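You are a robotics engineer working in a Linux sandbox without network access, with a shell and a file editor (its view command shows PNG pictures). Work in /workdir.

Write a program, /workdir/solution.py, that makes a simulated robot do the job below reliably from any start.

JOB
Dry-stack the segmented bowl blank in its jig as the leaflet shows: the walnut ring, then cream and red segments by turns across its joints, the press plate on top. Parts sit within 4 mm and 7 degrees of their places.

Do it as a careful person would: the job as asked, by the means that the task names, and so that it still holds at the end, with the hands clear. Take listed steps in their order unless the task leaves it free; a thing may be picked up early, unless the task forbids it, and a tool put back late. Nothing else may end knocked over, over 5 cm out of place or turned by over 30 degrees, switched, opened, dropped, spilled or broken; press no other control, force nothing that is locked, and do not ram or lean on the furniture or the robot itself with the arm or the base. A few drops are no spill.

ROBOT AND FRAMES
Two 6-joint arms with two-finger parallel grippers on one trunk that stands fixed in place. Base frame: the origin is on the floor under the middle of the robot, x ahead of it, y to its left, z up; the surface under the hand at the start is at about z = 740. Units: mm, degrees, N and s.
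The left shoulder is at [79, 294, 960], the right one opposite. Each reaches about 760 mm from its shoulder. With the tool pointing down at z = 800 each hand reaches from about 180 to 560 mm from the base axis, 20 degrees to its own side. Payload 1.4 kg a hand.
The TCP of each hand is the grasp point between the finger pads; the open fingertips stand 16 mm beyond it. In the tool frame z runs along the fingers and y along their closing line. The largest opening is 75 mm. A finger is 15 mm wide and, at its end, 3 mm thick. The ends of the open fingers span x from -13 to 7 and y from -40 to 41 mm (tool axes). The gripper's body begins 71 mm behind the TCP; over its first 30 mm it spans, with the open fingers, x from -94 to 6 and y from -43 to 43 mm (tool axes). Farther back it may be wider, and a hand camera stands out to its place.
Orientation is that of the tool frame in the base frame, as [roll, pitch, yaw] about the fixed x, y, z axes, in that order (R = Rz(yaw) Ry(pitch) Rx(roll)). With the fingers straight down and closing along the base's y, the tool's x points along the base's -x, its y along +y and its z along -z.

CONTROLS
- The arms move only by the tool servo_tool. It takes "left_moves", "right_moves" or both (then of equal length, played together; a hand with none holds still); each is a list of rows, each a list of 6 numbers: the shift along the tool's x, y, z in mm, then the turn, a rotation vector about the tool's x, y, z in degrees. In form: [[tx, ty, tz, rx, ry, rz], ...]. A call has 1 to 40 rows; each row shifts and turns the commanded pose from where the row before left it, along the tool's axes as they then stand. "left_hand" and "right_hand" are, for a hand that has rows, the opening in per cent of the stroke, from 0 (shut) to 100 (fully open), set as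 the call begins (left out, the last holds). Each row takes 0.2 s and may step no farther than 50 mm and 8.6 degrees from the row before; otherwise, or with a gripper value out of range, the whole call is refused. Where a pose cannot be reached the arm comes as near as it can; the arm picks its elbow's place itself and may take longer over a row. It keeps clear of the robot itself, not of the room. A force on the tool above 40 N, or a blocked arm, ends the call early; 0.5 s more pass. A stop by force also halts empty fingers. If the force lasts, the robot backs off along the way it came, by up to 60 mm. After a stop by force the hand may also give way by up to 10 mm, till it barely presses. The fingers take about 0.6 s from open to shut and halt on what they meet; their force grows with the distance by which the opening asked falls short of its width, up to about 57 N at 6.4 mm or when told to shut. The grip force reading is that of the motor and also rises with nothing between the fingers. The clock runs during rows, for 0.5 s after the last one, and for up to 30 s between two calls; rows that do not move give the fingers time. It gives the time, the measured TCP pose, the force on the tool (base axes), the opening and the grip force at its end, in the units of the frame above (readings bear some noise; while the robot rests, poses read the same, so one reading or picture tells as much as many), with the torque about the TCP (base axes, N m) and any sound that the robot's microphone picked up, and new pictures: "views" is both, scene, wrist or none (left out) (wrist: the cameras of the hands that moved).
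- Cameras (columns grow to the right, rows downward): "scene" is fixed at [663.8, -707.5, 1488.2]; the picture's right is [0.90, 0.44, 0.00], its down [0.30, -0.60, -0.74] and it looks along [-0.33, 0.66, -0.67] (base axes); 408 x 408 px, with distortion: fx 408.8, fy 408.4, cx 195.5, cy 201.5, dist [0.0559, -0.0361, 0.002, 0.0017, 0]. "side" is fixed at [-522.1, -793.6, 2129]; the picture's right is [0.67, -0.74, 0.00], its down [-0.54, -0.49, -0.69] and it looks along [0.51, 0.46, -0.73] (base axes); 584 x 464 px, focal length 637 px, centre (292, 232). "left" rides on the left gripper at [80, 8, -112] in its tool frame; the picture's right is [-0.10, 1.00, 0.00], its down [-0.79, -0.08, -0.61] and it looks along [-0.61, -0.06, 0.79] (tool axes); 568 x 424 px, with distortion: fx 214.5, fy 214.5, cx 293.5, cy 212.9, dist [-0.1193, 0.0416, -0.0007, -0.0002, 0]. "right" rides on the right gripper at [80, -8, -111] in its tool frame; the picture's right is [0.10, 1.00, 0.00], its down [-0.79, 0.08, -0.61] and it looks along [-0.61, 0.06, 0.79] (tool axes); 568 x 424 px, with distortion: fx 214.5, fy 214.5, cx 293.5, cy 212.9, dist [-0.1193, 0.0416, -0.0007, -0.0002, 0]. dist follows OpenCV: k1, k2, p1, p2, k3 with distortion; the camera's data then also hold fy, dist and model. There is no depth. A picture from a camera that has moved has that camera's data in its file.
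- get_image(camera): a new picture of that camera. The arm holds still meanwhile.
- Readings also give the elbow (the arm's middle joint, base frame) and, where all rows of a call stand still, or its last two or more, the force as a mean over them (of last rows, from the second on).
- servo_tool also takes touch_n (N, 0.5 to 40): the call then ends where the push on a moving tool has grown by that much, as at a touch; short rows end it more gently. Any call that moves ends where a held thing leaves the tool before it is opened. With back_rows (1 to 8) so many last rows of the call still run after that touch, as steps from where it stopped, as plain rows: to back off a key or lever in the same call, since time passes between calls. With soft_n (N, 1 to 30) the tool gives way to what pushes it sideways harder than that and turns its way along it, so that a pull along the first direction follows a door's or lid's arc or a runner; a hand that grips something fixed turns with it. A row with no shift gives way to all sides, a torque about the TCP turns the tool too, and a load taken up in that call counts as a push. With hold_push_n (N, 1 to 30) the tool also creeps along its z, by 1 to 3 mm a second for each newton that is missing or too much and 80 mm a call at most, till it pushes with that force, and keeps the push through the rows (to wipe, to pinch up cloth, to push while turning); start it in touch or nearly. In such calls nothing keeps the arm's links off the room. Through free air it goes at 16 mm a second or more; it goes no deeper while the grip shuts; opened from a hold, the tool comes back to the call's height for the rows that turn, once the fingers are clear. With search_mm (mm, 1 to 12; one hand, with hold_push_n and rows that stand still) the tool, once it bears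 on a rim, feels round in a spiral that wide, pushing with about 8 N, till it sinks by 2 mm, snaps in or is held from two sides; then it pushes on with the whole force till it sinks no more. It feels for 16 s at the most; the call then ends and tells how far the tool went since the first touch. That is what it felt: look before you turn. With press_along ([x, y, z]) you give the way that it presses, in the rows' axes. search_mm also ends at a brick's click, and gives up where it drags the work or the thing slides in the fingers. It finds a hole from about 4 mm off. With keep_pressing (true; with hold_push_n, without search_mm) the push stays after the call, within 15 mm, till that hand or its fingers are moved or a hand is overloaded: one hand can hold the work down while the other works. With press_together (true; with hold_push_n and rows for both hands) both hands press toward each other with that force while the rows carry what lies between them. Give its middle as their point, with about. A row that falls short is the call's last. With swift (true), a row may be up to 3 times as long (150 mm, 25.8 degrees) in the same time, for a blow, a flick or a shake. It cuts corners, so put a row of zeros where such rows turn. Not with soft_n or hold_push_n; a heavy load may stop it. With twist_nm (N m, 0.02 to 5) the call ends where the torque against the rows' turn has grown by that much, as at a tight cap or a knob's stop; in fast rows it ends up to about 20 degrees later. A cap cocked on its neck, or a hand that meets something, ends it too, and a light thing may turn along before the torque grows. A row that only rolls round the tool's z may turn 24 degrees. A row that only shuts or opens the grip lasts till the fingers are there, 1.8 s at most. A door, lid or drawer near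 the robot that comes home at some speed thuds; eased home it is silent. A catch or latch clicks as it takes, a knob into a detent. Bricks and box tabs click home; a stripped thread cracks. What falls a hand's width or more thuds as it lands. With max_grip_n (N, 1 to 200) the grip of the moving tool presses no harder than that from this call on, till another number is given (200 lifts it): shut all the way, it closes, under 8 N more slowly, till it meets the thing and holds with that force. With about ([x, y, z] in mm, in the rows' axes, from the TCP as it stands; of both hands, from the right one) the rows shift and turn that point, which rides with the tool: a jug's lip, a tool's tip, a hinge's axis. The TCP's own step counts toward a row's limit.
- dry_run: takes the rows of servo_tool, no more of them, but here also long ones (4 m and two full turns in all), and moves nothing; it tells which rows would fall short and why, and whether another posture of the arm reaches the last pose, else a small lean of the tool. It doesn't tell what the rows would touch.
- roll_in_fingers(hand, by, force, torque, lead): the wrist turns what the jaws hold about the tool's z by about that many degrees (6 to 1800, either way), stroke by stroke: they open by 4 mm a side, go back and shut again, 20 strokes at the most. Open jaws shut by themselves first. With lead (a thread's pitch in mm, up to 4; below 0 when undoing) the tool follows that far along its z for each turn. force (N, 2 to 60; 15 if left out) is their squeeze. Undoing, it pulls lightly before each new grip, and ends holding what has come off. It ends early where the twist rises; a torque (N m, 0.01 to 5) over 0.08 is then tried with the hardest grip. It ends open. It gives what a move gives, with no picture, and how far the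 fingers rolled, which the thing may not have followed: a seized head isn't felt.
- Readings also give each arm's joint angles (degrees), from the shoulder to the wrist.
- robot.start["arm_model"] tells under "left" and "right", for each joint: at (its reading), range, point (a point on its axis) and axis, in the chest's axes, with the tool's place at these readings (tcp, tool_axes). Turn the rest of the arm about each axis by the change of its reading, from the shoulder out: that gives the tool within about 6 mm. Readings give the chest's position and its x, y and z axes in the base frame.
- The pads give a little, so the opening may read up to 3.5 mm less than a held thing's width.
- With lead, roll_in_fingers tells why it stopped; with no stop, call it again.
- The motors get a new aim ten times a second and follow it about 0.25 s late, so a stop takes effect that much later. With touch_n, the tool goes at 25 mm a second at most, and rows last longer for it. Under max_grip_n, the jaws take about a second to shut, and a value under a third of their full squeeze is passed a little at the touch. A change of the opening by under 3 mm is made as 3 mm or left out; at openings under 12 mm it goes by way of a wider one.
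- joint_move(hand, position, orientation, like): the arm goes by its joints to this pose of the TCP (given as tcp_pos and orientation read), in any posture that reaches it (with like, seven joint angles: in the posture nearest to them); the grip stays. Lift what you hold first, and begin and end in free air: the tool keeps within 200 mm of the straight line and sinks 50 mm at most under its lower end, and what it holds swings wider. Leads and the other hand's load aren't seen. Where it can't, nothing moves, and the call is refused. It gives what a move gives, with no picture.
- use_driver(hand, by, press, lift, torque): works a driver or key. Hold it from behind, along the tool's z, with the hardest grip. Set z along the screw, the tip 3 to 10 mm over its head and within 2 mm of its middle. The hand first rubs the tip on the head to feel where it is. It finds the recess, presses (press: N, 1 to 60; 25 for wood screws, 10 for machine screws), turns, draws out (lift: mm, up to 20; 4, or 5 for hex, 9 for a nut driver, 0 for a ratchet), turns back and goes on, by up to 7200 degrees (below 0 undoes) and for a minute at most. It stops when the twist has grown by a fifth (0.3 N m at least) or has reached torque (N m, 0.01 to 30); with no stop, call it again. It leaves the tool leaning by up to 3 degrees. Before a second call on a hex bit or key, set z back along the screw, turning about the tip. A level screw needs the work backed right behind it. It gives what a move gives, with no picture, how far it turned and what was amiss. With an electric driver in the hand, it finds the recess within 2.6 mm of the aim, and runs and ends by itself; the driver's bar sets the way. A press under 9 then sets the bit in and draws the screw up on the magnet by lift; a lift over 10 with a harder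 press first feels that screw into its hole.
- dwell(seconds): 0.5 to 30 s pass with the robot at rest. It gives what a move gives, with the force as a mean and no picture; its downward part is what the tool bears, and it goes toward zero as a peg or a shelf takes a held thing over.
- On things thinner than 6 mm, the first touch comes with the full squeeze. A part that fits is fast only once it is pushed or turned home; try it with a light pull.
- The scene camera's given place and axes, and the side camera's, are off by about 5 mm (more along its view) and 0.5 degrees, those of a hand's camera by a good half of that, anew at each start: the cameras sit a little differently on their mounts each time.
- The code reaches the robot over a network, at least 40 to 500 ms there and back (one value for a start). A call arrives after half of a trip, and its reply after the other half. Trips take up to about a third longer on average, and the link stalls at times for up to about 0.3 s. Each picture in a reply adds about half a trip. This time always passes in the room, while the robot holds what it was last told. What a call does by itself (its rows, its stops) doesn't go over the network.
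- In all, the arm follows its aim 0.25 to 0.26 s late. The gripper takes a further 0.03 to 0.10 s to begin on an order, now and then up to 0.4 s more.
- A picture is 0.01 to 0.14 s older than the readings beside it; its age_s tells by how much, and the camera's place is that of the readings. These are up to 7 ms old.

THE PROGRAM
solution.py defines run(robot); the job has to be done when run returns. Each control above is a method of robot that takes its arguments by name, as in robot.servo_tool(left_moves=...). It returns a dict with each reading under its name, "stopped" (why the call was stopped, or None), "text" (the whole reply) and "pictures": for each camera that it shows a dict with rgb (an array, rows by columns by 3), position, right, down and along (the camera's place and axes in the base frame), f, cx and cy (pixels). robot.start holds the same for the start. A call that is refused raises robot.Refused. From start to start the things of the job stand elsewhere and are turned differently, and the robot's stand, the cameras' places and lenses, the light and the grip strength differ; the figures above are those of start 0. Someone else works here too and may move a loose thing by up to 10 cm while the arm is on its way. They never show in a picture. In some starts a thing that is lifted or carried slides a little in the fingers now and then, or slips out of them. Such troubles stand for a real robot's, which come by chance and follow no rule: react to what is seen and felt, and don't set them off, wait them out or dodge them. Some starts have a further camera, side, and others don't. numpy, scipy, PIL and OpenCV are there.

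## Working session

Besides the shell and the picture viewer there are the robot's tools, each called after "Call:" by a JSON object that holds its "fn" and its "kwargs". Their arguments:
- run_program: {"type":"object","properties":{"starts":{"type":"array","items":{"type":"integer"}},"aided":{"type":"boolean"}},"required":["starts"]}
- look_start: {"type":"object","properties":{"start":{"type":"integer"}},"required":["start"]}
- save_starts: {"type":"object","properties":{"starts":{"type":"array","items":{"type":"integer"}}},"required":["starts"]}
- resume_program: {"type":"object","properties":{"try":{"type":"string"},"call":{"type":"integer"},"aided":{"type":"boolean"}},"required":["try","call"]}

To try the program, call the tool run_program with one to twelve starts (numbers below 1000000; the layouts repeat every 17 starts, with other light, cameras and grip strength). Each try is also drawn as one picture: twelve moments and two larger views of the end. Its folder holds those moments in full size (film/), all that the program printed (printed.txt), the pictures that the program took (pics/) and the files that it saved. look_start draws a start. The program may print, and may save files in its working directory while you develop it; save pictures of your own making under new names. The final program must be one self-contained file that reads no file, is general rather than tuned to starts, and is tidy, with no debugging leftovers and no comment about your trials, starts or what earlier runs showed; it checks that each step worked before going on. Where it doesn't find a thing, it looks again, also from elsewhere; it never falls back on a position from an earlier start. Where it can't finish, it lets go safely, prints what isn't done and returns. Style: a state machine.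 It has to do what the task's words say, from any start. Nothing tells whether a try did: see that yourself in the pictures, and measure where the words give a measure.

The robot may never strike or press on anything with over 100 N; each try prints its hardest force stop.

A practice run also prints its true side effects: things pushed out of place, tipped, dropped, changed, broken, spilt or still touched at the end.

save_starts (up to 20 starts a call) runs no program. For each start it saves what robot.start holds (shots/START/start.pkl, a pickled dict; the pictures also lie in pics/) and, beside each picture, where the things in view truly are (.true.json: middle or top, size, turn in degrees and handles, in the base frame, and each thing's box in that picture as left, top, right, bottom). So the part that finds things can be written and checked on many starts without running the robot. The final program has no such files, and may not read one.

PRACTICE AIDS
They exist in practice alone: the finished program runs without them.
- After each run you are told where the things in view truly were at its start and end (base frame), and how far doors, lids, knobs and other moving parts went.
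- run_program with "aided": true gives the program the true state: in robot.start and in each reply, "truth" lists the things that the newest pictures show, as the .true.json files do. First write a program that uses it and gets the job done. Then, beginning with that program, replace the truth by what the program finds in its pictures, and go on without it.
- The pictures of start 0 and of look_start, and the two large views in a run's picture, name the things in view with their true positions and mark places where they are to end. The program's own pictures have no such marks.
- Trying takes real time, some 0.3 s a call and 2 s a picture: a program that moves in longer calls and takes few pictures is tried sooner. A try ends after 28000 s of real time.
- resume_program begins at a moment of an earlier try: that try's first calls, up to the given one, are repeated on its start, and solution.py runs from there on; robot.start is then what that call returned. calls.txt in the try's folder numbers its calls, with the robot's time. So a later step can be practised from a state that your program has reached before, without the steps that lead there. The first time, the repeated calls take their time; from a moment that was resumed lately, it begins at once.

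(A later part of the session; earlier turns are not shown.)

```bash
cd /workdir && cat src/60_job.py
```

```text
# ----------------------------------------------------------------- the job

ALONG_PADS = np.array([1, 0, 1, 0, 1, 0])  # the shifts and the turn that shutting fingers leave as they are


def backed_off(tool, distance):
    """The tool drawn back as nearly upward as the part between its fingers allows."""
    return shift(distance * unit(Z - tool[2, 1] * tool[:3, 1])) @ tool


class Job:
    """The state machine. Each state is a method that returns the next one."""

    JIG_VIEWS = [(170, -100, 0), (145, -70, -20), (150, 0, -35), (200, 0, 0), (145, 70, -20), (170, 100, 0)]
    STACK_VIEWS = [(140, -80, -15), (140, 0, -30), (140, 80, -15)]
    TABLE_VIEWS = [(-20, 400, 0), (-30, 240, 6), (35, 250, 6), (20, 400, 0)]
    MOST_MISHAPS, MOST_MOVES, DRAWS_PER_STEP = 20, 70, 2

    def __init__(self, robot):
        self.arms = [Arm(robot, name) for name in ('left', 'right')]
        self.site = Site(self.arms)
        self.move = None
        self.hold = self.first_hold = None  # the held part's pose in the tool's frame: as last seen, as gripped
        self.touched_down = False
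        self.jig_drawn, self.draws = np.zeros(3), []
        self.step = next(iter(STEPS))
        self.calibrated = self.surveyed = False
        self.mishaps = self.moves = self.most_seated = self.idle_moves = 0

    def run(self):
        state = self.calibrate
        while state:
            try:
                state = state()
            except Mishap as mishap:
                print(f'{state.__name__}: {mishap}')
                self.mishaps += 1
                self.surveyed = False
                state = self.recover if self.mishaps < self.MOST_MISHAPS else self.finish

    # ---- states

    def calibrate(self):
        sightings = []
        for arm in self.arms:
            self.use(arm)
            arm.spread_fingers(STROKE)
            for height, roll, lean in self.JIG_VIEWS:
                view, fit = self.look_at_jig(height, roll * arm.side, lean)
                if fit.count > 90 and fit.support > 0.85:
                    sightings.append(Sighting(arm.calibration, arm.q, view, fit))
        if len(sightings) < len(self.JIG_VIEWS):
            raise Mishap('too few clear views of the jig')
        table = calibrate([arm.calibration for arm in self.arms], sightings)
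        for arm in self.arms:
            arm.table = table
        self.site.move_jig(sightings[-1].pose)
        self.calibrated = True
        return self.survey

    def survey(self):
        """Finds every part anew, from ever more sides till all are found."""
        site, views = self.site, []
        site.parts = [part for part in site.parts if site.on_jig(part)]
        for roll in (0, 75, -75):
            for arm in sorted(self.arms, key=lambda arm: arm is not self.arm):
                self.use(arm)
                arm.spread_fingers(STROKE)
                views.append(self.look_at_jig(150, roll, -10)[0])
                arm.spread_fingers(0)
                for yaw, reach, lean in self.TABLE_VIEWS:
                    point = arm_base(arm.side) + reach * direction(yaw * arm.side)
                    arm.travel(arm.vantage(point, 210, roll, lean))
                    views.append(arm.look())
            site.ground = Ground(views, self.arm.table)
            loose = site.find_loose(views)
            if len(site.parts) + sum(part.merit > 0.72 for part in loose) == sum(map(len, STEPS.values())):
                break
        site.parts += loose
        self.surveyed = True
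        return self.plan

    def plan(self):
        site = self.site
        if not self.surveyed:
            return self.survey
        if site.next_step() != self.step:
            return self.verify
        if self.step is None or self.moves == self.MOST_MOVES:
            return self.finish
        self.move = self.jig_move()
        if self.move:
            return self.draw_jig
        seated = len(site.progress()[0])
        if seated > self.most_seated:
            self.most_seated, self.idle_moves = seated, 0
        moves = possible_moves(site, whim=max(self.idle_moves - 1, 0))
        self.move = next((move for move in moves if np.isfinite(move.cost)), None)
        if self.move is None:
            self.mishaps += self.MOST_MISHAPS // 4
            raise Mishap('no part that is needed next can be taken to its place')
        self.moves += 1
        self.idle_moves += 1
        return self.approach

    def verify(self):
        """Looks the stack over from several sides."""
        site = self.site
        self.arm.spread_fingers(STROKE)
        views = [self.look_at_jig(height, roll * self.arm.side, lean)[0] for height, roll, lean in self.STACK_VIEWS]
        site.align(views)
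        doubtful = [part for part in site.exposed() if not site.find_again(views, part)]
        site.find_seated(views)
        lost = [part.kind for part in doubtful if not self.look_for(part)]
        if lost:
            raise Mishap(f"gone from the stack: {', '.join(lost)}")
        self.step = site.next_step()
        return self.plan

    def draw_jig(self):
        """Slides the jig over the table by its pin, bearing most of its weight; the hand is sent on by what it lags."""
        site, move, arm = self.site, self.move, self.move.arm
        self.draws.append(self.step)
        self.track_jig(self.hover())
        if site.jig.gap(move.origin[:3, 3]) > 10:
            return self.plan
        self.reach_for(site.jig.pose @ move.grip)
        arm.spread_fingers(0, rows=6)
        self.feel_hold()
        on_pin, aim = (site.jig.pose - arm.pose)[:3, 3], shift(JIG_LIFT * Z) @ arm.pose
        arm.glide(aim, 3)
        for _ in range(3):
            lag = (move.goal() - site.jig.pose)[:3, 3] * (X + Y)
            if np.linalg.norm(lag) > 6:
                aim = shift(lag) @ aim
                arm.glide(aim, 3)
                self.feel_hold()
                gained = (arm.pose[:3, 3] + on_pin - site.jig.position) * (X + Y)
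                site.move_jig(shift(gained) @ site.jig.pose)
                self.jig_drawn += gained
        arm.glide(shift((site.jig.position - on_pin - arm.pose[:3, 3]) * Z) @ arm.pose, 3)
        self.open_and_leave()
        return self.verify

    def approach(self):
        move, part = self.move, self.move.part
        view = self.hover()
        if self.site.on_jig(part):
            self.track_jig(view)
        if not (self.site.find_again([view], part) or self.look_for(part)):
            raise Mishap(f'the {part.kind} part is not where it was')
        turned = np.linalg.norm(step_between(move.origin, part.pose)[3:])
        return self.grip if turned < 12 and self.can_hold(part.pose, move.grip) else self.plan

    def grip(self):
        move, arm = self.move, self.arm
        tool = move.part.pose @ move.grip
        self.reach_for(tool)
        arm.spread_fingers(0, rows=6)
        miss = step_between(np.eye(4), inverse(arm.pose) @ tool)
        self.hold = self.first_hold = moved(np.eye(4), miss * ALONG_PADS) @ inverse(move.grip)
        self.site.in_hand, self.touched_down = move.part, False
        self.feel_hold()
        arm.glide(backed_off(tool, 24), 7)
        return self.carry

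    def carry(self):
        move, arm = self.move, self.arm
        arm.travel(self.tool_for(0 * Z), carry(self.hold, move.part.shape.corners))
        arm.anchor()
        self.feel_hold()
        if not move.in_jig:
            return self.set_aside
        view = arm.look()
        self.hold = self.first_hold = find_slide(view, move.part.shape, self.first_hold)
        self.take_aim(view)
        swung = np.linalg.norm(step_between(inverse(move.grip), self.hold)[3:])
        if swung > 8 or not self.can_hold(move.goal(), inverse(self.hold), least_room=-1.5):
            raise Mishap('the part cannot be put in its place as it is held')
        return self.fit_plate if move.part.kind == 'plate' else self.fit_segment

    def fit_segment(self):
        """Goes down outside the ring, slides in between the neighbours over the fence, and sets down."""
        ledge = WAY_INTO_RING * Y + (FENCE_HEIGHT if self.move.part.kind == 'walnut' else 0) * Z
        above = (ledge + 4.5) * Z
        self.touch_down(ledge)
        self.bring(ledge * Y + above, 1.0)
        self.steer(ledge * Y + above, 0.9)
        self.bring(3 * Y + above, 0.9)
        self.arm.settle(self.tool_for(above), 0.7)
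        self.lower(above, 0.6)
        return self.release

    def fit_plate(self):
        above = (PIN_HEIGHT - 2 * THICKNESS + 3.5) * Z
        self.bring(above, 0.7)
        self.lower(above, 0.5)
        return self.release

    def set_aside(self):
        self.bring(22 * Z, 2.0, 4.0)
        self.arm.glide(self.tool_for(-3 * Z), 4)
        return self.release

    def release(self):
        self.move.part.pose = self.arm.pose @ self.hold
        self.hold = self.site.in_hand = None
        self.open_and_leave()
        return self.inspect

    def inspect(self):
        """Checks that the part lies where it was put and that the others in the jig still do."""
        site, arm, part = self.site, self.arm, self.move.part
        if not self.move.in_jig:
            arm.glide(arm.lifted(arm.pose))
            if not (site.find_again([arm.look()], part) or self.look_for(part)):
                raise Mishap(f'the {part.kind} part is not where it was put')
            return self.plan
        view, _ = self.look_at_jig(135, np.clip(arm.side * arm.q[5], -100, 100), 0)
        seen = {other: site.measure_near([view], other, site.others(other))
                for other in site.exposed() if site.shows(view, other)}
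        if part not in seen or not all(found.merit > FAIR and site.in_a_place(found) for found in seen.values()):
            return self.verify
        for other, found in seen.items():
            other.pose = found.pose
        return self.plan

    def recover(self):
        """Takes a part that is still held to a free spot; otherwise frees the hand."""
        arm, move = self.arm, self.move
        if self.hold is not None and self.feels_part():
            spots = Options.on_table(self.site, move.part, Grips([inverse(self.hold)], [0], move.width), move.origin)
            efforts = spots.efforts[:, self.arms.index(arm), 0]
            move.aim_at(spots, efforts.argmin() if np.isfinite(efforts).any() else -1)
            return self.carry
        if self.hold is not None:
            self.site.parts.remove(move.part)
            self.hold = self.site.in_hand = None
        if 5 < arm.opening < STROKE - 2 * FINGER_ROOM and arm.squeeze > 5:
            arm.spread_fingers(arm.opening + 2 * FINGER_ROOM)
        arm.glide(arm.lifted(backed_off(arm.pose, 15)), 7)
        return self.verify if self.calibrated else self.calibrate

    def finish(self):
        for step in (self.let_go, *(arm.park for arm in self.arms)):
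            try:
                step()
            except Mishap as mishap:
                print(f'finish: {mishap}')
        empty = self.site.progress()[1] if self.site.jig else STEPS
        for kind, places in empty.items():
            print(f'not done: {len(places)} x {kind} not in place')
        if not empty:
            print('The blank is stacked and the press plate is on.')

    # ---- steps that states share

    def use(self, arm):
        for other in self.arms:
            if other is not arm:
                other.park()
        self.arm = arm

    def look_at_jig(self, height, roll, lean):
        """A view of the jig and its fit; where the jig isn't seen, it is sought all over the table."""
        arm, site = self.arm, self.site
        poses = [arm.vantage(site.jig.position, height, roll, lean)] if site.jig else []
        poses += [arm.vantage(np.array([330, y, 0]), 250, side_roll) for side_roll in (0, 70) for y in (100, -50, 250)]
        for pose in poses:
            arm.travel(pose)
            view = arm.look()
            fit = site.track_jig(view) if self.calibrated else find_jig(view, site.jig and site.jig.pose)
            if fit:
                site.move_jig(fit.pose)
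                return view, fit
        raise Mishap('the jig is not to be seen')

    def track_jig(self, view):
        if not self.site.track_jig(view):
            raise Mishap('the jig is not where it was')

    def look_for(self, part):
        """Looks for a part from straight above, from up to three sides, and forgets it if it isn't there."""
        merit = 0.0
        for roll in (0, 80, -80):
            if merit < FAIR:
                view = self.arm.look_down_on(part.position, roll)
                if self.site.on_jig(part):
                    self.track_jig(view)
                merit = self.site.find_again([view], part, max(merit, DOUBTFUL)) or merit
        if not merit:
            self.site.parts.remove(part)
        return merit > 0

    def jig_move(self):
        """A move of the jig into the arms' reach or, before the plate goes on, back to about where it stood."""
        def from_home(place):
            return max(np.linalg.norm(place - site.jig.position + self.jig_drawn) - JIG_LEFT_OFF, 0)

        site = self.site
        way = site.way_for_jig(from_home if self.step == 'plate' else site.out_of_reach)
        if way is None or self.draws.count(self.step) == self.DRAWS_PER_STEP:
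            return None
        grips, end = Grips.of(site.jig), shift(way) @ site.jig.pose
        move = Move(site.jig, Options.as_it_lies(site, site.jig, grips),
                    Options(site, grips, [end], [site.effort(end, grips, [])]))
        return move if np.isfinite(move.cost) else None

    def hover(self):
        """Takes the open hand to above the part that is to be moved, and looks."""
        move = self.move
        self.use(move.arm)
        move.arm.spread_fingers(move.width + 2 * FINGER_ROOM)
        move.arm.travel(move.part.pose @ move.grip)
        move.arm.anchor()
        return move.arm.look()

    def reach_for(self, tool):
        """Brings the open fingers down round a part."""
        above = backed_off(tool, 26)
        self.arm.travel(tool)
        self.arm.glide(above)
        self.arm.settle(above, 2.0, 3.0)
        self.arm.glide(tool, 7)
        miss = step_between(self.arm.pose, tool)
        if miss[2] > -5:
            miss = self.arm.settle(tool, 1.8, 1.2)
        if np.linalg.norm(miss[:3]) > 4:
            raise Mishap('the fingers are blocked on their way to the part')

    def open_and_leave(self):
        self.arm.spread_fingers(self.move.width + 2 * FINGER_ROOM)
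        self.arm.glide(backed_off(self.arm.pose, 28), 6)

    def let_go(self):
        """Lowers what is still held till it rests on something, and lets go."""
        if self.hold is not None and self.feels_part():
            down = (-4 * self.arm.pose[2, :3]).tolist() + [0.0] * 3
            try:
                self.arm.send([down] * 30, touch_n=6)
            except Mishap:
                pass
            self.arm.anchor()
            self.open_and_leave()

    def can_hold(self, pose, grip, least_room=0.0):
        grips = Grips([grip], [0], self.move.width)
        effort = self.site.effort(pose, grips, self.site.others(self.move.part), least_room=least_room, leeway=3)
        return np.isfinite(effort[self.arms.index(self.arm), 0])

    def feels_part(self):
        return 4 < self.arm.opening < self.move.width + 6

    def feel_hold(self):
        if not self.feels_part():
            raise Mishap(f'the fingers do not hold the {self.move.part.kind} part')

    def take_aim(self, view):
        """Tells from the view where the jig is and, till a touch has told it better, how the part is held."""
        self.feel_hold()
        part = self.move.part
        others = [other for other in self.site.parts if other is not part and other.gap(view.tool[:3, 3]) < 80]
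        fit = locate(view, part.shape, view.tool @ self.first_hold, hold_doubt(view.tool), others)
        if fit.support < 0.5 and fit.count >= FEWEST_PIECES:
            raise Mishap('the part lies askew in the fingers')
        if fit.support > 0.65 and not self.touched_down:
            self.hold = inverse(view.tool) @ fit.pose
        part.pose = view.tool @ self.hold
        self.track_jig(view)

    def touch_down(self, ledge):
        """Rests the part on a ledge. Its height there tells how far it is from the camera, as no picture does."""
        for _ in range(3):
            self.bring(WAY_INTO_RING, 1.3, 3.5)
            self.arm.glide(self.tool_for(ledge - 10 * Z), 4)
            view = self.arm.look()
            self.take_aim(view)
            held = view.tool @ self.hold
            miss, sight = (held - self.move.goal(ledge))[:3, 3], held[:3, 3] - view.eye
            if np.hypot(*miss[:2]) < 4.5 and abs(miss[2]) < 7:
                self.hold = inverse(view.tool) @ shift(-sight * miss[2] / sight[2]) @ held
                self.touched_down = True
                return
            self.arm.glide(shift(15 * Z) @ self.arm.pose, 4)
        raise Mishap('the part does not come to rest beside its place')

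    def tool_for(self, offset):
        """The tool's pose that has the held part at this offset from its goal."""
        return self.move.goal(offset) @ inverse(self.hold)

    def bring(self, offset, level, height=2.0):
        tool = self.tool_for(offset)
        self.arm.glide(tool, 12 if np.linalg.norm((tool - self.arm.pose)[:3, 3]) > 20 else 4)
        miss = self.arm.settle(tool, level, height)
        if np.hypot(*miss[:2]) > 4 or abs(miss[2]) > 2.5 * height:
            raise Mishap('the part is blocked on its way')

    def steer(self, offset, level):
        """Corrects the held part's place by pictures till it is within the tolerance."""
        for _ in range(3):
            self.take_aim(self.arm.look())
            miss = step_between(self.arm.pose, self.tool_for(offset))
            if np.linalg.norm(miss) > 5:
                self.bring(offset, level)
                continue
            if np.hypot(*miss[:2]) > 1.3 * level:
                self.arm.settle(self.tool_for(offset), level)
            if np.hypot(*miss[:2]) < 2.2 * level:
                return

    def lower(self, above, level):
        """Presses the part lightly into its place, and aims anew if it comes to rest too high or aside."""
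        for attempt in range(3):
            if attempt:
                self.bring(above, level)
            self.steer(above, level)
            self.arm.glide(self.tool_for(-6 * Z), 3)
            self.feel_hold()
            miss = step_between(self.tool_for(0 * Z), self.arm.pose)
            if miss[2] < 3.5 + attempt and np.hypot(*miss[:2]) < 1.6 + 0.5 * attempt:
                self.arm.relax()
                return
        raise Mishap('the part does not go down into its place')


def run(robot):
    Job(robot).run()
```

```bash
cd /workdir && cat src/00_geometry.py src/10_shapes.py
```

```text
"""Dry-stacks the segmented bowl blank in its jig.

The hand cameras find the parts by fitting their known shapes to the edges in
the pictures. Views of the jig calibrate the arms first. Every grip and every
placing is steered by a picture from close by and checked by another.
Lengths are in mm and angles in degrees; poses are 4 x 4 matrices.
"""
import itertools

import cv2
import numpy as np
from scipy.optimize import least_squares, linear_sum_assignment
from scipy.spatial import ConvexHull
from scipy.spatial.transform import Rotation

X, Y, Z = np.eye(3)


# ------------------------------------------------------------------- poses

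def unit(v):
    return v / (np.linalg.norm(v, axis=-1, keepdims=True) + 1e-12)


def turn(rotation_vector):
    pose = np.eye(4)
    pose[:3, :3] = cv2.Rodrigues(np.radians(np.asarray(rotation_vector, float)))[0]
    return pose


def shift(vector):
    pose = np.eye(4)
    pose[:3, 3] = vector
    return pose


def inverse(pose):
    result = np.eye(4)
    result[:3, :3] = pose[:3, :3].T
    result[:3, 3] = -pose[:3, 3] @ pose[:3, :3]
    return result


def carry(pose, points):
    """Points given in a pose's frame, in the outer frame; for an array of poses, once for each."""
    if pose.ndim > 2:
        return points @ np.swapaxes(pose[..., :3, :3], -1, -2) + pose[..., None, :3, 3]
    return points @ pose[:3, :3].T + pose[:3, 3]


def moved(pose, step):
    """The pose shifted by step[:3] and turned by step[3:] about its own origin."""
    result = turn(step[3:]) @ pose
    result[:3, 3] = pose[:3, 3] + step[:3]
    return result


def step_between(start, end):
    rotation = Rotation.from_matrix(end[:3, :3] @ start[:3, :3].T)
    return np.r_[end[:3, 3] - start[:3, 3], rotation.as_rotvec(degrees=True)]


def heading(vector):
    return np.degrees(np.arctan2(vector[1], vector[0]))


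def direction(angle):
    return np.array([np.cos(np.radians(angle)), np.sin(np.radians(angle)), 0.0])


def angle_between(a, b):
    return np.degrees(np.arccos(np.clip(unit(a) @ unit(b), -1, 1)))


def spread(*deviations):
    return np.diag(np.square(deviations, dtype=float))


# -------------------------------------------------------------- kinematics

FINGERS_DOWN = turn(180 * Y)
WRIST = np.array([-44.0, 0.0, -166.3])
UPPER_ARM, FOREARM, ELBOW_SET, WRIST_LINK = 264.0, 245.0, 60.0, 74.0


def arm_base(side):
    return np.array([60.0, 300.0 * side, 960.0])


def hand_pose(position, yaw, lean=0.0, roll=0.0):
    """Fingers down, leant about the level line across `yaw`, then rolled about themselves."""
    return shift(position) @ turn(yaw * Z) @ turn(lean * Y) @ turn(roll * Z) @ FINGERS_DOWN


def about(axis, angles):
    """The rotation matrices for an array of angles about one axis."""
    cross, angles = np.cross(np.eye(3), axis), np.radians(angles)[..., None, None]
    return np.eye(3) + np.sin(angles) * cross + (1 - np.cos(angles)) * (cross @ cross)


def forward(side, joints):
    """The tool's pose for six joint angles, or for an array of such; side is 1 (left) or -1 (right)."""
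    q = np.moveaxis(joints, -1, 0)
    angles = np.radians(np.stack([q[1], q[1] + q[2], q[1] + q[2] - 90, q[1] + q[2] + q[3]], -1))
    links = np.array([UPPER_ARM, FOREARM, ELBOW_SET, WRIST_LINK])
    swivel = about(Z, -side * q[0])
    axes = (swivel @ about(Y, q[1] + q[2] + q[3] - 180) @ about(X, side * (q[4] - 90))
            @ about(Z, side * q[5]) @ FINGERS_DOWN[:3, :3])
    out, up = 20 + np.sin(angles) @ links, np.cos(angles) @ links
    poses = np.tile(np.eye(4), q[0].shape + (1, 1))
    poses[..., :3, :3] = axes
    poses[..., :3, 3] = arm_base(side) + out[..., None] * swivel[..., 0] + up[..., None] * Z - axes @ WRIST
    return poses


def backward(side, poses):
    """The joint angles for a pose or an array of poses; the elbow is straight where out of reach."""
    wrist = poses[..., :3, 3] + poses[..., :3, :3] @ WRIST - arm_base(side)
    azimuth = np.arctan2(wrist[..., 1], wrist[..., 0])
    cos, sin = np.cos(azimuth)[..., None], np.sin(azimuth)[..., None]
    axes = poses[..., :3, :3] @ FINGERS_DOWN[:3, :3]
    outward = cos * axes[..., 0, :] + sin * axes[..., 1, :]
    across = cos * axes[..., 1, :] - sin * axes[..., 0, :]
    pitch = np.arctan2(outward[..., 2], axes[..., 2, 2])
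    roll = -np.arcsin(np.clip(across[..., 2], -1, 1))
    yaw = np.arctan2(across[..., 0], across[..., 1])
    out = np.hypot(wrist[..., 0], wrist[..., 1]) + WRIST_LINK * np.sin(pitch) - 20
    up = wrist[..., 2] + WRIST_LINK * np.cos(pitch)
    lower = np.hypot(FOREARM, ELBOW_SET)
    bend = np.arccos(np.clip((out ** 2 + up ** 2 - UPPER_ARM ** 2 - lower ** 2)
                             / (2 * UPPER_ARM * lower), -1, 1))
    shoulder = np.arctan2(out, up) - np.arctan2(lower * np.sin(bend), UPPER_ARM + lower * np.cos(bend))
    elbow = bend + np.arctan2(ELBOW_SET, FOREARM)
    return np.degrees(np.stack([-side * azimuth, shoulder, elbow, pitch + np.pi - shoulder - elbow,
                                np.pi / 2 + side * roll, side * yaw], -1))


# ------------------------------------------------------------------ shapes

THICKNESS = 18.0
TRAY_HEIGHT = 9.0
JIG_HEIGHT, JIG_RADIUS = 25.5, 85.0
FENCE_INNER, FENCE_OUTER, FENCE_HEIGHT = 59.1, 67.15, 5.0
PIN_RADIUS, PIN_HEIGHT = 5.0, 52.5
PLATE_RADIUS, PLATE_HEIGHT = 60.0, 12.0
KNOB_RADIUS, KNOB_SHOULDER, KNOB_TOP, BORE_RADIUS = 18.4, 39.0, 42.0, 5.0
TIP, STROKE = 16.0, 75.0
MITRE = np.tan(np.radians(22.5))


def polygon(corners, radius, first=0.0):
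    return radius * np.array([direction(first + 360 * k / corners)[:2] for k in range(corners)])


def prism(outline, bottom, top):
    return np.array([[x, y, z] for z in (bottom, top) for x, y in outline], float)


def edge(start, end, normal, other, tint, span, piece):
    """Pieces of the edge between two faces with these normals, the narrower `span` wide."""
    count = max(1, round(np.linalg.norm(end - start) / piece) - 1)
    places = np.linspace(0, 1, count + 2)[1:-1]
    return [(start + (end - start) * t, unit(end - start), normal, other, tint, span) for t in places]


def prism_edges(outline, bottom, top, tint, piece, facing=1, uprights=True):
    """The edges of a prism on an anticlockwise outline; facing -1 makes it a hole."""
    pieces = []
    corners = np.c_[outline, np.zeros(len(outline))]
    normals = facing * np.cross(unit(np.roll(corners, -1, 0) - corners), Z)
    for k, corner in enumerate(corners):
        following = corners[(k + 1) % len(corners)]
        for z, cap in ((bottom, -Z), (top, Z)):
            pieces += edge(corner + z * Z, following + z * Z, normals[k], cap, tint, top - bottom, piece)
        if uprights:
            pieces += edge(corner + bottom * Z, corner + top * Z, normals[k], normals[k - 1], tint, top - bottom, 6)
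    return pieces


def rim(radius, z, cap, tint, span, count, facing=1):
    outwards = [direction(360 * k / count) for k in range(count)]
    return [(radius * n + z * Z, np.cross(Z, n), facing * n, cap, tint, span) for n in outwards]


class Shape:
    """Convex solids, which hide and obstruct, and pieces of their edges, which are fitted."""

    def __init__(self, solids, pieces):
        self.solids = solids
        self.corners = np.vstack(solids)
        self.radius = np.linalg.norm(self.corners, axis=1).max()
        self.planes = [np.unique(ConvexHull(solid).equations.round(5), axis=0) for solid in solids]
        self.points, self.tangents, self.normals, self.others, self.tints, self.spans = map(np.array, zip(*pieces))

    def distance(self, points):
        """About how far each point lies outside; negative inside."""
        return np.min([(points @ p[:, :3].T + p[:, 3]).max(-1) for p in self.planes], axis=0)

    def hides(self, points, eye, margin):
        """Which points it hides from the eye when grown by the margin."""
        hidden = np.zeros(len(points), bool)
        for planes in self.planes:
            height = points @ planes[:, :3].T + planes[:, 3] - margin
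            rate = (eye - points) @ planes[:, :3].T
            crossing = -height / np.where(np.abs(rate) < 1e-9, 1e-9, rate)
            enter = np.where(rate < 0, crossing, 0).max(1)
            leave = np.where(rate >= 0, crossing, 1).min(1)
            hidden |= enter < leave
        return hidden


def segment_shape(tint, length, width):
    """Its x runs along it and its y points out of the ring."""
    short = length - 2 * width * MITRE
    outline = np.array([[-short, -width], [short, -width], [length, width], [-length, width]]) / 2
    half = THICKNESS / 2
    return Shape([prism(outline, -half, half)], prism_edges(outline, -half, half, tint, 5))


def jig_shape():
    """Its origin is the foot of the pin, and its x is square to a side of the fence."""
    inner, outer = (polygon(8, reach / np.cos(np.radians(22.5)), 22.5) for reach in (FENCE_INNER, FENCE_OUTER))
    fence = [prism([inner[k - 1], outer[k - 1], outer[k], inner[k]], 0, FENCE_HEIGHT) for k in range(8)]
    pieces = (prism_edges(outer, 0, FENCE_HEIGHT, 'fence', 7, uprights=False)
              + prism_edges(inner, 0, FENCE_HEIGHT, 'fence', 7, facing=-1, uprights=False)
              + rim(JIG_RADIUS, 0, Z, 'white', 100, 64))
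    return Shape([prism(polygon(24, JIG_RADIUS), -JIG_HEIGHT, 0),
                  prism(polygon(8, PIN_RADIUS + 0.5), 0, PIN_HEIGHT), *fence], pieces)


def plate_shape():
    """Its origin is the middle of its underside."""
    pieces = (rim(PLATE_RADIUS, PLATE_HEIGHT, Z, 'plate', 100, 64)
              + rim(KNOB_RADIUS, PLATE_HEIGHT, -Z, 'plain', 100, 16)
              + rim(KNOB_RADIUS, KNOB_SHOULDER, Z, 'plain', 100, 16)
              + rim(BORE_RADIUS, KNOB_TOP, Z, 'plain', 100, 10, facing=-1))
    return Shape([prism(polygon(24, PLATE_RADIUS), 0, PLATE_HEIGHT),
                  prism(polygon(12, KNOB_RADIUS), PLATE_HEIGHT, KNOB_TOP)], pieces)


LENGTHS = {'walnut': 47.3, 'cream': 54.1, 'red': 54.1}
WIDTHS = {'walnut': 24.0, 'cream': 26.0, 'red': 26.0, 'plate': 2 * KNOB_RADIUS, 'jig': 2 * PIN_RADIUS}
SHAPES = {kind: segment_shape(kind, length, WIDTHS[kind]) for kind, length in LENGTHS.items()}
SHAPES.update(plate=plate_shape(), jig=jig_shape())

# A finger's sections along the tool's z: z, the x of its back edge, its thickness at the front edge.
FINGER_FRONT = 7.0
FINGER = np.array([[16, -4, 2], [6, -14, 3.3], [-9, -28, 5.5], [-24, -48, 13], [-34, -72, 18.5],
                   [-42, -95, 22], [-62, -95, 24]])


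def finger_solids(opening):
    return [np.array([[x, side * (opening / 2 + y), z] for z, back, thick in pair
                      for x, y in ((FINGER_FRONT, 0), (FINGER_FRONT, thick), (back, 0), (back, thick / 2))])
            for side in (1, -1) for pair in zip(FINGER, FINGER[1:])]


def box(low, high):
    return np.array(list(itertools.product(*zip(low, high))), float)


PALM = [box((-95, -45, -85), (8, 45, -52)), box((-75, -30, -200), (-10, 30, -85))]
CAMERA = box((74, -22, -138), (102, 22, -106))

BEAM = np.array([[-150.0, -439.0, 782.0], [162.0, 439.0, 863.0]])
COLUMN_RADIUS, COLUMN_FOOT = 65.0, 902.0


def hand_corners(opening):
    slides = box((-91, -opening / 2 - 22, -62), (4, opening / 2 + 22, -50))
    return np.unique(np.vstack([*finger_solids(opening), *PALM, CAMERA, slides]), axis=0)


def body_distance(points):
    """How far the points are from the robot's beam and from the columns of its arms."""
    points = np.stack([points[..., 0], np.abs(points[..., 1]), points[..., 2]], -1)
    beam = np.linalg.norm(points - points.clip(*BEAM), axis=-1)
    column = np.linalg.norm((points - arm_base(1))[..., :2], axis=-1) - COLUMN_RADIUS
    return np.minimum(beam, np.maximum(column, COLUMN_FOOT - points[..., 2]))
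```

```bash
cd /workdir && cat src/20_vision.py
```

```text
# ---------------------------------------------------------------- pictures

WORKPLACE = np.array([[130.0, -560.0], [720.0, 700.0]])
CELL = 3.0
GRID = np.dstack(np.meshgrid(*(np.arange(low, high, CELL) for low, high in WORKPLACE.T), indexing='ij'))
FAINT_EDGE = 0.07
JOINT = 2.0  # between like parts that lie nearer than this, no edge need show


def ramp(value, start, end):
    return np.clip((value - start) / (end - start), 0, 1)


def disc(radius):
    return cv2.getStructuringElement(cv2.MORPH_ELLIPSE, (2 * radius + 1,) * 2)


class Lens:
    def __init__(self, picture):
        self.focal = np.array([picture['f'], picture.get('fy', picture['f'])])
        self.centre = np.array([picture['cx'], picture['cy']])
        self.distortion = np.array(picture.get('dist', np.zeros(5)), float)
        self.height, self.width = picture['rgb'].shape[:2]
        pixels = np.dstack(np.meshgrid(np.arange(self.width), np.arange(self.height)))
        flat = (pixels - self.centre) / self.focal
        for _ in range(30):
            flat += 0.6 * (pixels - self.pixels(np.dstack([flat, np.ones(flat.shape[:2])]))) / self.focal
        self.rays = np.dstack([flat, np.ones(flat.shape[:2])])

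    def pixels(self, points):
        """Where points, given in the camera's frame, show."""
        x, y = np.moveaxis(points[..., :2] / np.maximum(points[..., 2:], 1e-3), -1, 0).clip(-3, 3)
        k1, k2, p1, p2, k3 = self.distortion
        r = x * x + y * y
        gain = 1 + r * (k1 + r * (k2 + r * k3))
        return self.centre + self.focal * np.stack([x * gain + 2 * p1 * x * y + p2 * (r + 2 * x * x),
                                                    y * gain + p1 * (r + 2 * y * y) + 2 * p2 * x * y], -1)


def sample(image, pixels):
    """The image's values at fractional pixel places."""
    flat = pixels.reshape(len(pixels), -1, 2).astype(np.float32)
    values = cv2.remap(image, flat, None, cv2.INTER_LINEAR, borderMode=cv2.BORDER_REPLICATE)
    return values.reshape(pixels.shape[:-1] + image.shape[2:])


class View:
    """A hand camera's picture, with the camera's place and how well each pixel matches each tint."""

    def __init__(self, rgb, lens, tool, mount, opening, table):
        self.lens, self.tool, self.table = lens, tool, table
        self.pose = tool @ mount
        self.eye = self.pose[:3, 3]
        self.image = np.log(rgb.astype(np.float32) + 12)
        hand = np.zeros(rgb.shape[:2], np.uint8)
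        for solid in finger_solids(opening) + PALM:
            outline = lens.pixels(carry(inverse(mount), solid)).clip(-2000, 2000)
            cv2.fillConvexPoly(hand, cv2.convexHull(outline.round().astype(np.int32)), 1)
        self.unobstructed = cv2.dilate(hand, disc(3)) == 0
        self.unobstructed[:3] = self.unobstructed[-3:] = False
        self.unobstructed[:, :3] = self.unobstructed[:, -3:] = False
        self.rays = (lens.rays @ self.pose[:3, :3].T).astype(np.float32)
        x, y = np.moveaxis(self.level(BEAM[1, 2]), -1, 0)
        self.unobstructed &= (x > BEAM[1, 0] + 2) | (np.abs(y) > BEAM[1, 1] + 2)
        ground = self.level(table)
        self.workplace = self.unobstructed & np.all((ground > WORKPLACE[0]) & (ground < WORKPLACE[1]), -1)
        self.tints = self.classify()
        self.blurred = {}

    def level(self, height):
        """Where each pixel's ray comes down to this height."""
        drop = max(self.eye[2] - height, 0)
        return self.eye[:2] + self.rays[..., :2] * (drop / np.maximum(-self.rays[..., 2:], 1e-3))

    def classify(self):
        """Colours are taken relative to the table's wood, which cancels light and colour cast."""
        r, g, b = cv2.split(cv2.GaussianBlur(self.image, (0, 0), 0.7))
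        redness, yellowness, light = r - g, g - b, g
        wood = self.workplace & (r - b > 0.3) & (r - b < 1.0) & (redness < 0.4) & (redness > 0.05) & (light > 4.3)
        if wood.sum() < 200:
            wood = self.unobstructed
        redness, yellowness, light = (channel - np.median(channel[wood]) for channel in (redness, yellowness, light))
        hue = redness + yellowness
        print_strokes = cv2.morphologyEx(light, cv2.MORPH_BLACKHAT, disc(4))
        return {
            'fence': ramp(redness, 0.08, 0.2) * ramp(yellowness, 0.02, 0.15) * ramp(light, -1.0, -0.7),
            'white': ramp(yellowness, -0.17, -0.23) * ramp(light, 0.0, 0.2),
            'tray': ramp(redness, -0.12, -0.18) * ramp(light, 0.2, 0.0) * ramp(light, -1.2, -0.9),
            'walnut': ramp(redness, -0.06, 0.0) * ramp(redness, 0.35, 0.25) * ramp(light, 0.2, 0.0) * np.maximum(
                ramp(redness - yellowness, 0.06, 0.13), ramp(light, -0.7, -1.0) * ramp(redness, 0.0, 0.06)),
            'red': ramp(redness, 0.25, 0.4) * ramp(redness - yellowness, 0.2, 0.4),
            'cream': ramp(hue, -0.05, -0.11) * ramp(hue - 0.15 * light, -0.5, -0.4) * ramp(yellowness, -0.22, -0.17)
            * ramp(light, -1.0, -0.7) * ramp(print_strokes, 0.2, 0.1),
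            'plate': ramp(light, -0.05, 0.3) * ramp(hue, -0.22, -0.14),
            'table': ramp(np.hypot(redness, yellowness), 0.09, 0.05) * ramp(np.abs(light), 0.6, 0.45),
            'plain': np.zeros_like(light),
        }

    def correct(self, change):
        """Takes the camera to have been elsewhere by this much."""
        self.tool, self.pose = change @ self.tool, change @ self.pose
        self.eye, self.rays = self.pose[:3, 3], self.rays @ change[:3, :3].T

    def project(self, points):
        return self.lens.pixels((points - self.eye) @ self.pose[:3, :3])

    def shows(self, pixels):
        column, row = np.moveaxis(pixels.round().astype(int), -1, 0)
        return self.unobstructed[row.clip(0, self.lens.height - 1), column.clip(0, self.lens.width - 1)]

    def shows_all(self, points):
        return ((points - self.eye) @ self.pose[:3, 2]).min() > 10 and self.shows(self.project(points)).all()

    def overhead(self, layer, height):
        """A layer of the picture as seen from above on a level plane, and where that is in view."""
        points = np.dstack([GRID, np.full(GRID.shape[:2], height)])
        pixels = self.project(points)
        return sample(layer, pixels), self.shows(pixels) & (unit(points - self.eye) @ self.pose[:3, 2] > 0.4)

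    def smooth(self, name, blur):
        """A tint, or for 'edges' the tensor of the colour gradients, blurred."""
        if (name, blur) not in self.blurred:
            if name == 'edges':
                dx, dy = (cv2.Sobel(self.image, -1, *order, scale=1 / 8) for order in ((1, 0), (0, 1)))
                layer = np.dstack([(dx * dx).sum(-1), (2 * dx * dy).sum(-1), (dy * dy).sum(-1)])
                layer /= layer[..., :1] + layer[..., 2:] + FAINT_EDGE ** 2
            else:
                layer = self.tints[name].astype(np.float32)
            self.blurred[name, blur] = cv2.GaussianBlur(layer, (0, 0), blur)
        return self.blurred[name, blur]


# ----------------------------------------------------------- shape fitting

class Outline:
    """The pieces of a shape's edges that a view shows, and how they move when its pose does."""

    def __init__(self, view, shape, pose, others):
        eye = carry(inverse(pose), view.eye)
        sight = eye - shape.points
        scale = view.lens.focal[0] / np.linalg.norm(sight, axis=1)
        facing = np.stack([(unit(sight) * n).sum(1) for n in (shape.normals, shape.others)])
        breadth = facing * shape.spans * scale
        border = facing.min(0) <= 0
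        chosen = np.flatnonzero(facing.max(0) > 0)
        points = carry(pose, shape.points[chosen])
        keep = view.shows(view.project(points))
        if len(shape.solids) > 1:
            keep &= ~shape.hides(shape.points[chosen], eye, -0.7)
        afloat = points + 2 * unit(view.eye - points)
        for other in others:
            back = inverse(other.pose)
            keep &= ~other.shape.hides(carry(back, afloat), carry(back, view.eye), 0.5)
            if other.shape is shape:
                keep &= other.distance(points) > JOINT
        chosen, points = chosen[keep], points[keep]
        self.count = len(chosen)
        self.border, self.tints = border[chosen], shape.tints[chosen]
        self.pixels = view.project(points)
        gradient = np.stack([view.project(points + 0.1 * axis) - self.pixels for axis in (X, Y, Z)], -1) / 0.1
        self.along = unit(np.einsum('nij,nj->ni', gradient, shape.tangents[chosen] @ pose[:3, :3].T))
        outward = np.einsum('nij,nj->ni', gradient, (shape.normals + shape.others)[chosen] @ pose[:3, :3].T)
        self.across = self.along[:, ::-1] * [-1, 1]
        self.across *= np.where((self.across * outward).sum(1) < 0, -1, 1)[:, None]
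        arms = np.radians(points - pose[:3, 3])
        self.motion = np.concatenate([gradient, np.cross(arms[:, None], gradient)], -1)
        narrow = np.where(border, breadth.max(0), breadth.min(0))[chosen]
        self.noise = 0.35 + np.where(narrow < 3, 0.6 * narrow, 0)

    def match(self, view, steps, blur):
        """For each trial step of the pose, how well edges and tints agree with the picture."""
        pixels = self.pixels[:, None] + np.einsum('nik,sk->nsi', self.motion, steps)
        x, y = self.across.T
        tensor = sample(view.smooth('edges', blur), pixels)
        score = np.einsum('nsk,nk->ns', tensor, np.c_[x * x, x * y, y * y] - 0.25 * np.array([1, 0, 1]))
        gap = (1 + blur) * self.across[:, None]
        for tint in set(self.tints):
            these = (self.tints == tint) & self.border
            if these.any():
                layer = view.smooth(tint, blur)
                score[these] += sample(layer, (pixels - gap)[these]) - sample(layer, (pixels + gap)[these])
        return score.mean(0)

    def offsets(self, view, reach):
        """How far across each piece the best edge of the picture lies, and how clear it is."""
        places = np.arange(-reach - 1.0, reach + 1.1, 0.25)
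        pixels = (self.pixels[:, None, None] + places[:, None, None] * self.across[:, None, None]
                  + np.array([-1.5, -0.5, 0.5, 1.5])[:, None] * self.along[:, None, None])
        profile = sample(view.image, pixels).mean(2)
        profile = np.exp(profile / 2)
        strength = np.linalg.norm(profile[:, 6:] - profile[:, :-6], axis=-1) / profile.mean((1, 2))[:, None] / 0.75
        before, here, after = strength[:, :-2], strength[:, 1:-1], strength[:, 2:]
        places = places[4:-4]
        worth = (here >= before) * (here > after) * here / (here + 2 * FAINT_EDGE) * np.exp(-(places / reach) ** 2)
        best = (np.arange(self.count), worth.argmax(1))
        curve = np.minimum(before[best] - 2 * here[best] + after[best], -1e-6)
        offset = places[best[1]] + 0.125 * np.clip((before[best] - after[best]) / curve, -2, 2)
        return offset, ramp(here[best], 0.4 * FAINT_EDGE, 1.5 * FAINT_EDGE) * (worth[best] > 0)


class Fit:
    def __init__(self, pose, covariance, support=0.0, count=0, information=None):
        self.pose, self.covariance, self.information = pose, covariance, information
        self.support, self.count = support, count


FEWEST_PIECES = 8
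TRIALS = np.random.default_rng(0).standard_normal((500, 6))
TRIALS = np.vstack([np.zeros(6), TRIALS, -TRIALS])


def search(view, shape, prior, covariance, others=()):
    """A rough pose: the best of many drawn round the prior one, in ever narrower rounds."""
    pose, scatter, stiffness = prior, covariance, np.linalg.inv(covariance)
    for _ in range(6):
        outline = Outline(view, shape, pose, others)
        if outline.count < FEWEST_PIECES:
            break
        width = np.sqrt(np.einsum('nik,kl,nil->', outline.motion, scatter, outline.motion) / outline.count / 2)
        steps = TRIALS @ np.linalg.cholesky(scatter).T
        total = steps + step_between(prior, pose)
        score = (outline.match(view, steps, 3.0 if width > 6 else 1.6 if width > 2.5 else 0.8)
                 - 0.008 * np.einsum('sk,kl,sl->s', total, stiffness, total))
        best = steps[np.argsort(-score)[:30]]
        pose, scatter = moved(pose, best[:10].mean(0)), np.cov(best.T) + 0.05 * scatter
        if width < 1.5:
            break
    return pose


def refine(view, shape, pose, prior, covariance, others=()):
    """Draws the shape's edges onto the picture's and weighs that against the prior pose."""
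    stiffness = np.linalg.inv(covariance)
    for reach in (3.0, 2.5, 2.0, 1.5, 1.5):
        outline = Outline(view, shape, pose, others)
        if outline.count < FEWEST_PIECES:
            return Fit(prior, covariance, count=outline.count)
        offset, clearness = outline.offsets(view, reach)
        rows = np.einsum('ni,nik->nk', outline.across, outline.motion)
        pull, step = stiffness @ step_between(pose, prior), np.zeros(6)
        for _ in range(3):
            miss = offset - rows @ step
            weight = clearness / outline.noise ** 2 / (1 + (miss / (0.4 * reach)) ** 2) ** 2
            information = rows.T @ (rows * weight[:, None])
            step = np.linalg.solve(information + stiffness, rows.T @ (weight * offset) + pull)
        pose = moved(pose, step)
    support = np.mean(clearness * ramp(np.abs(miss) / outline.noise, 3.5, 1.5))
    return Fit(pose, np.linalg.inv(information + stiffness), support, outline.count, information)


def locate(view, shape, prior, covariance, others=()):
    return refine(view, shape, search(view, shape, prior, covariance, others), prior, covariance, others)
```

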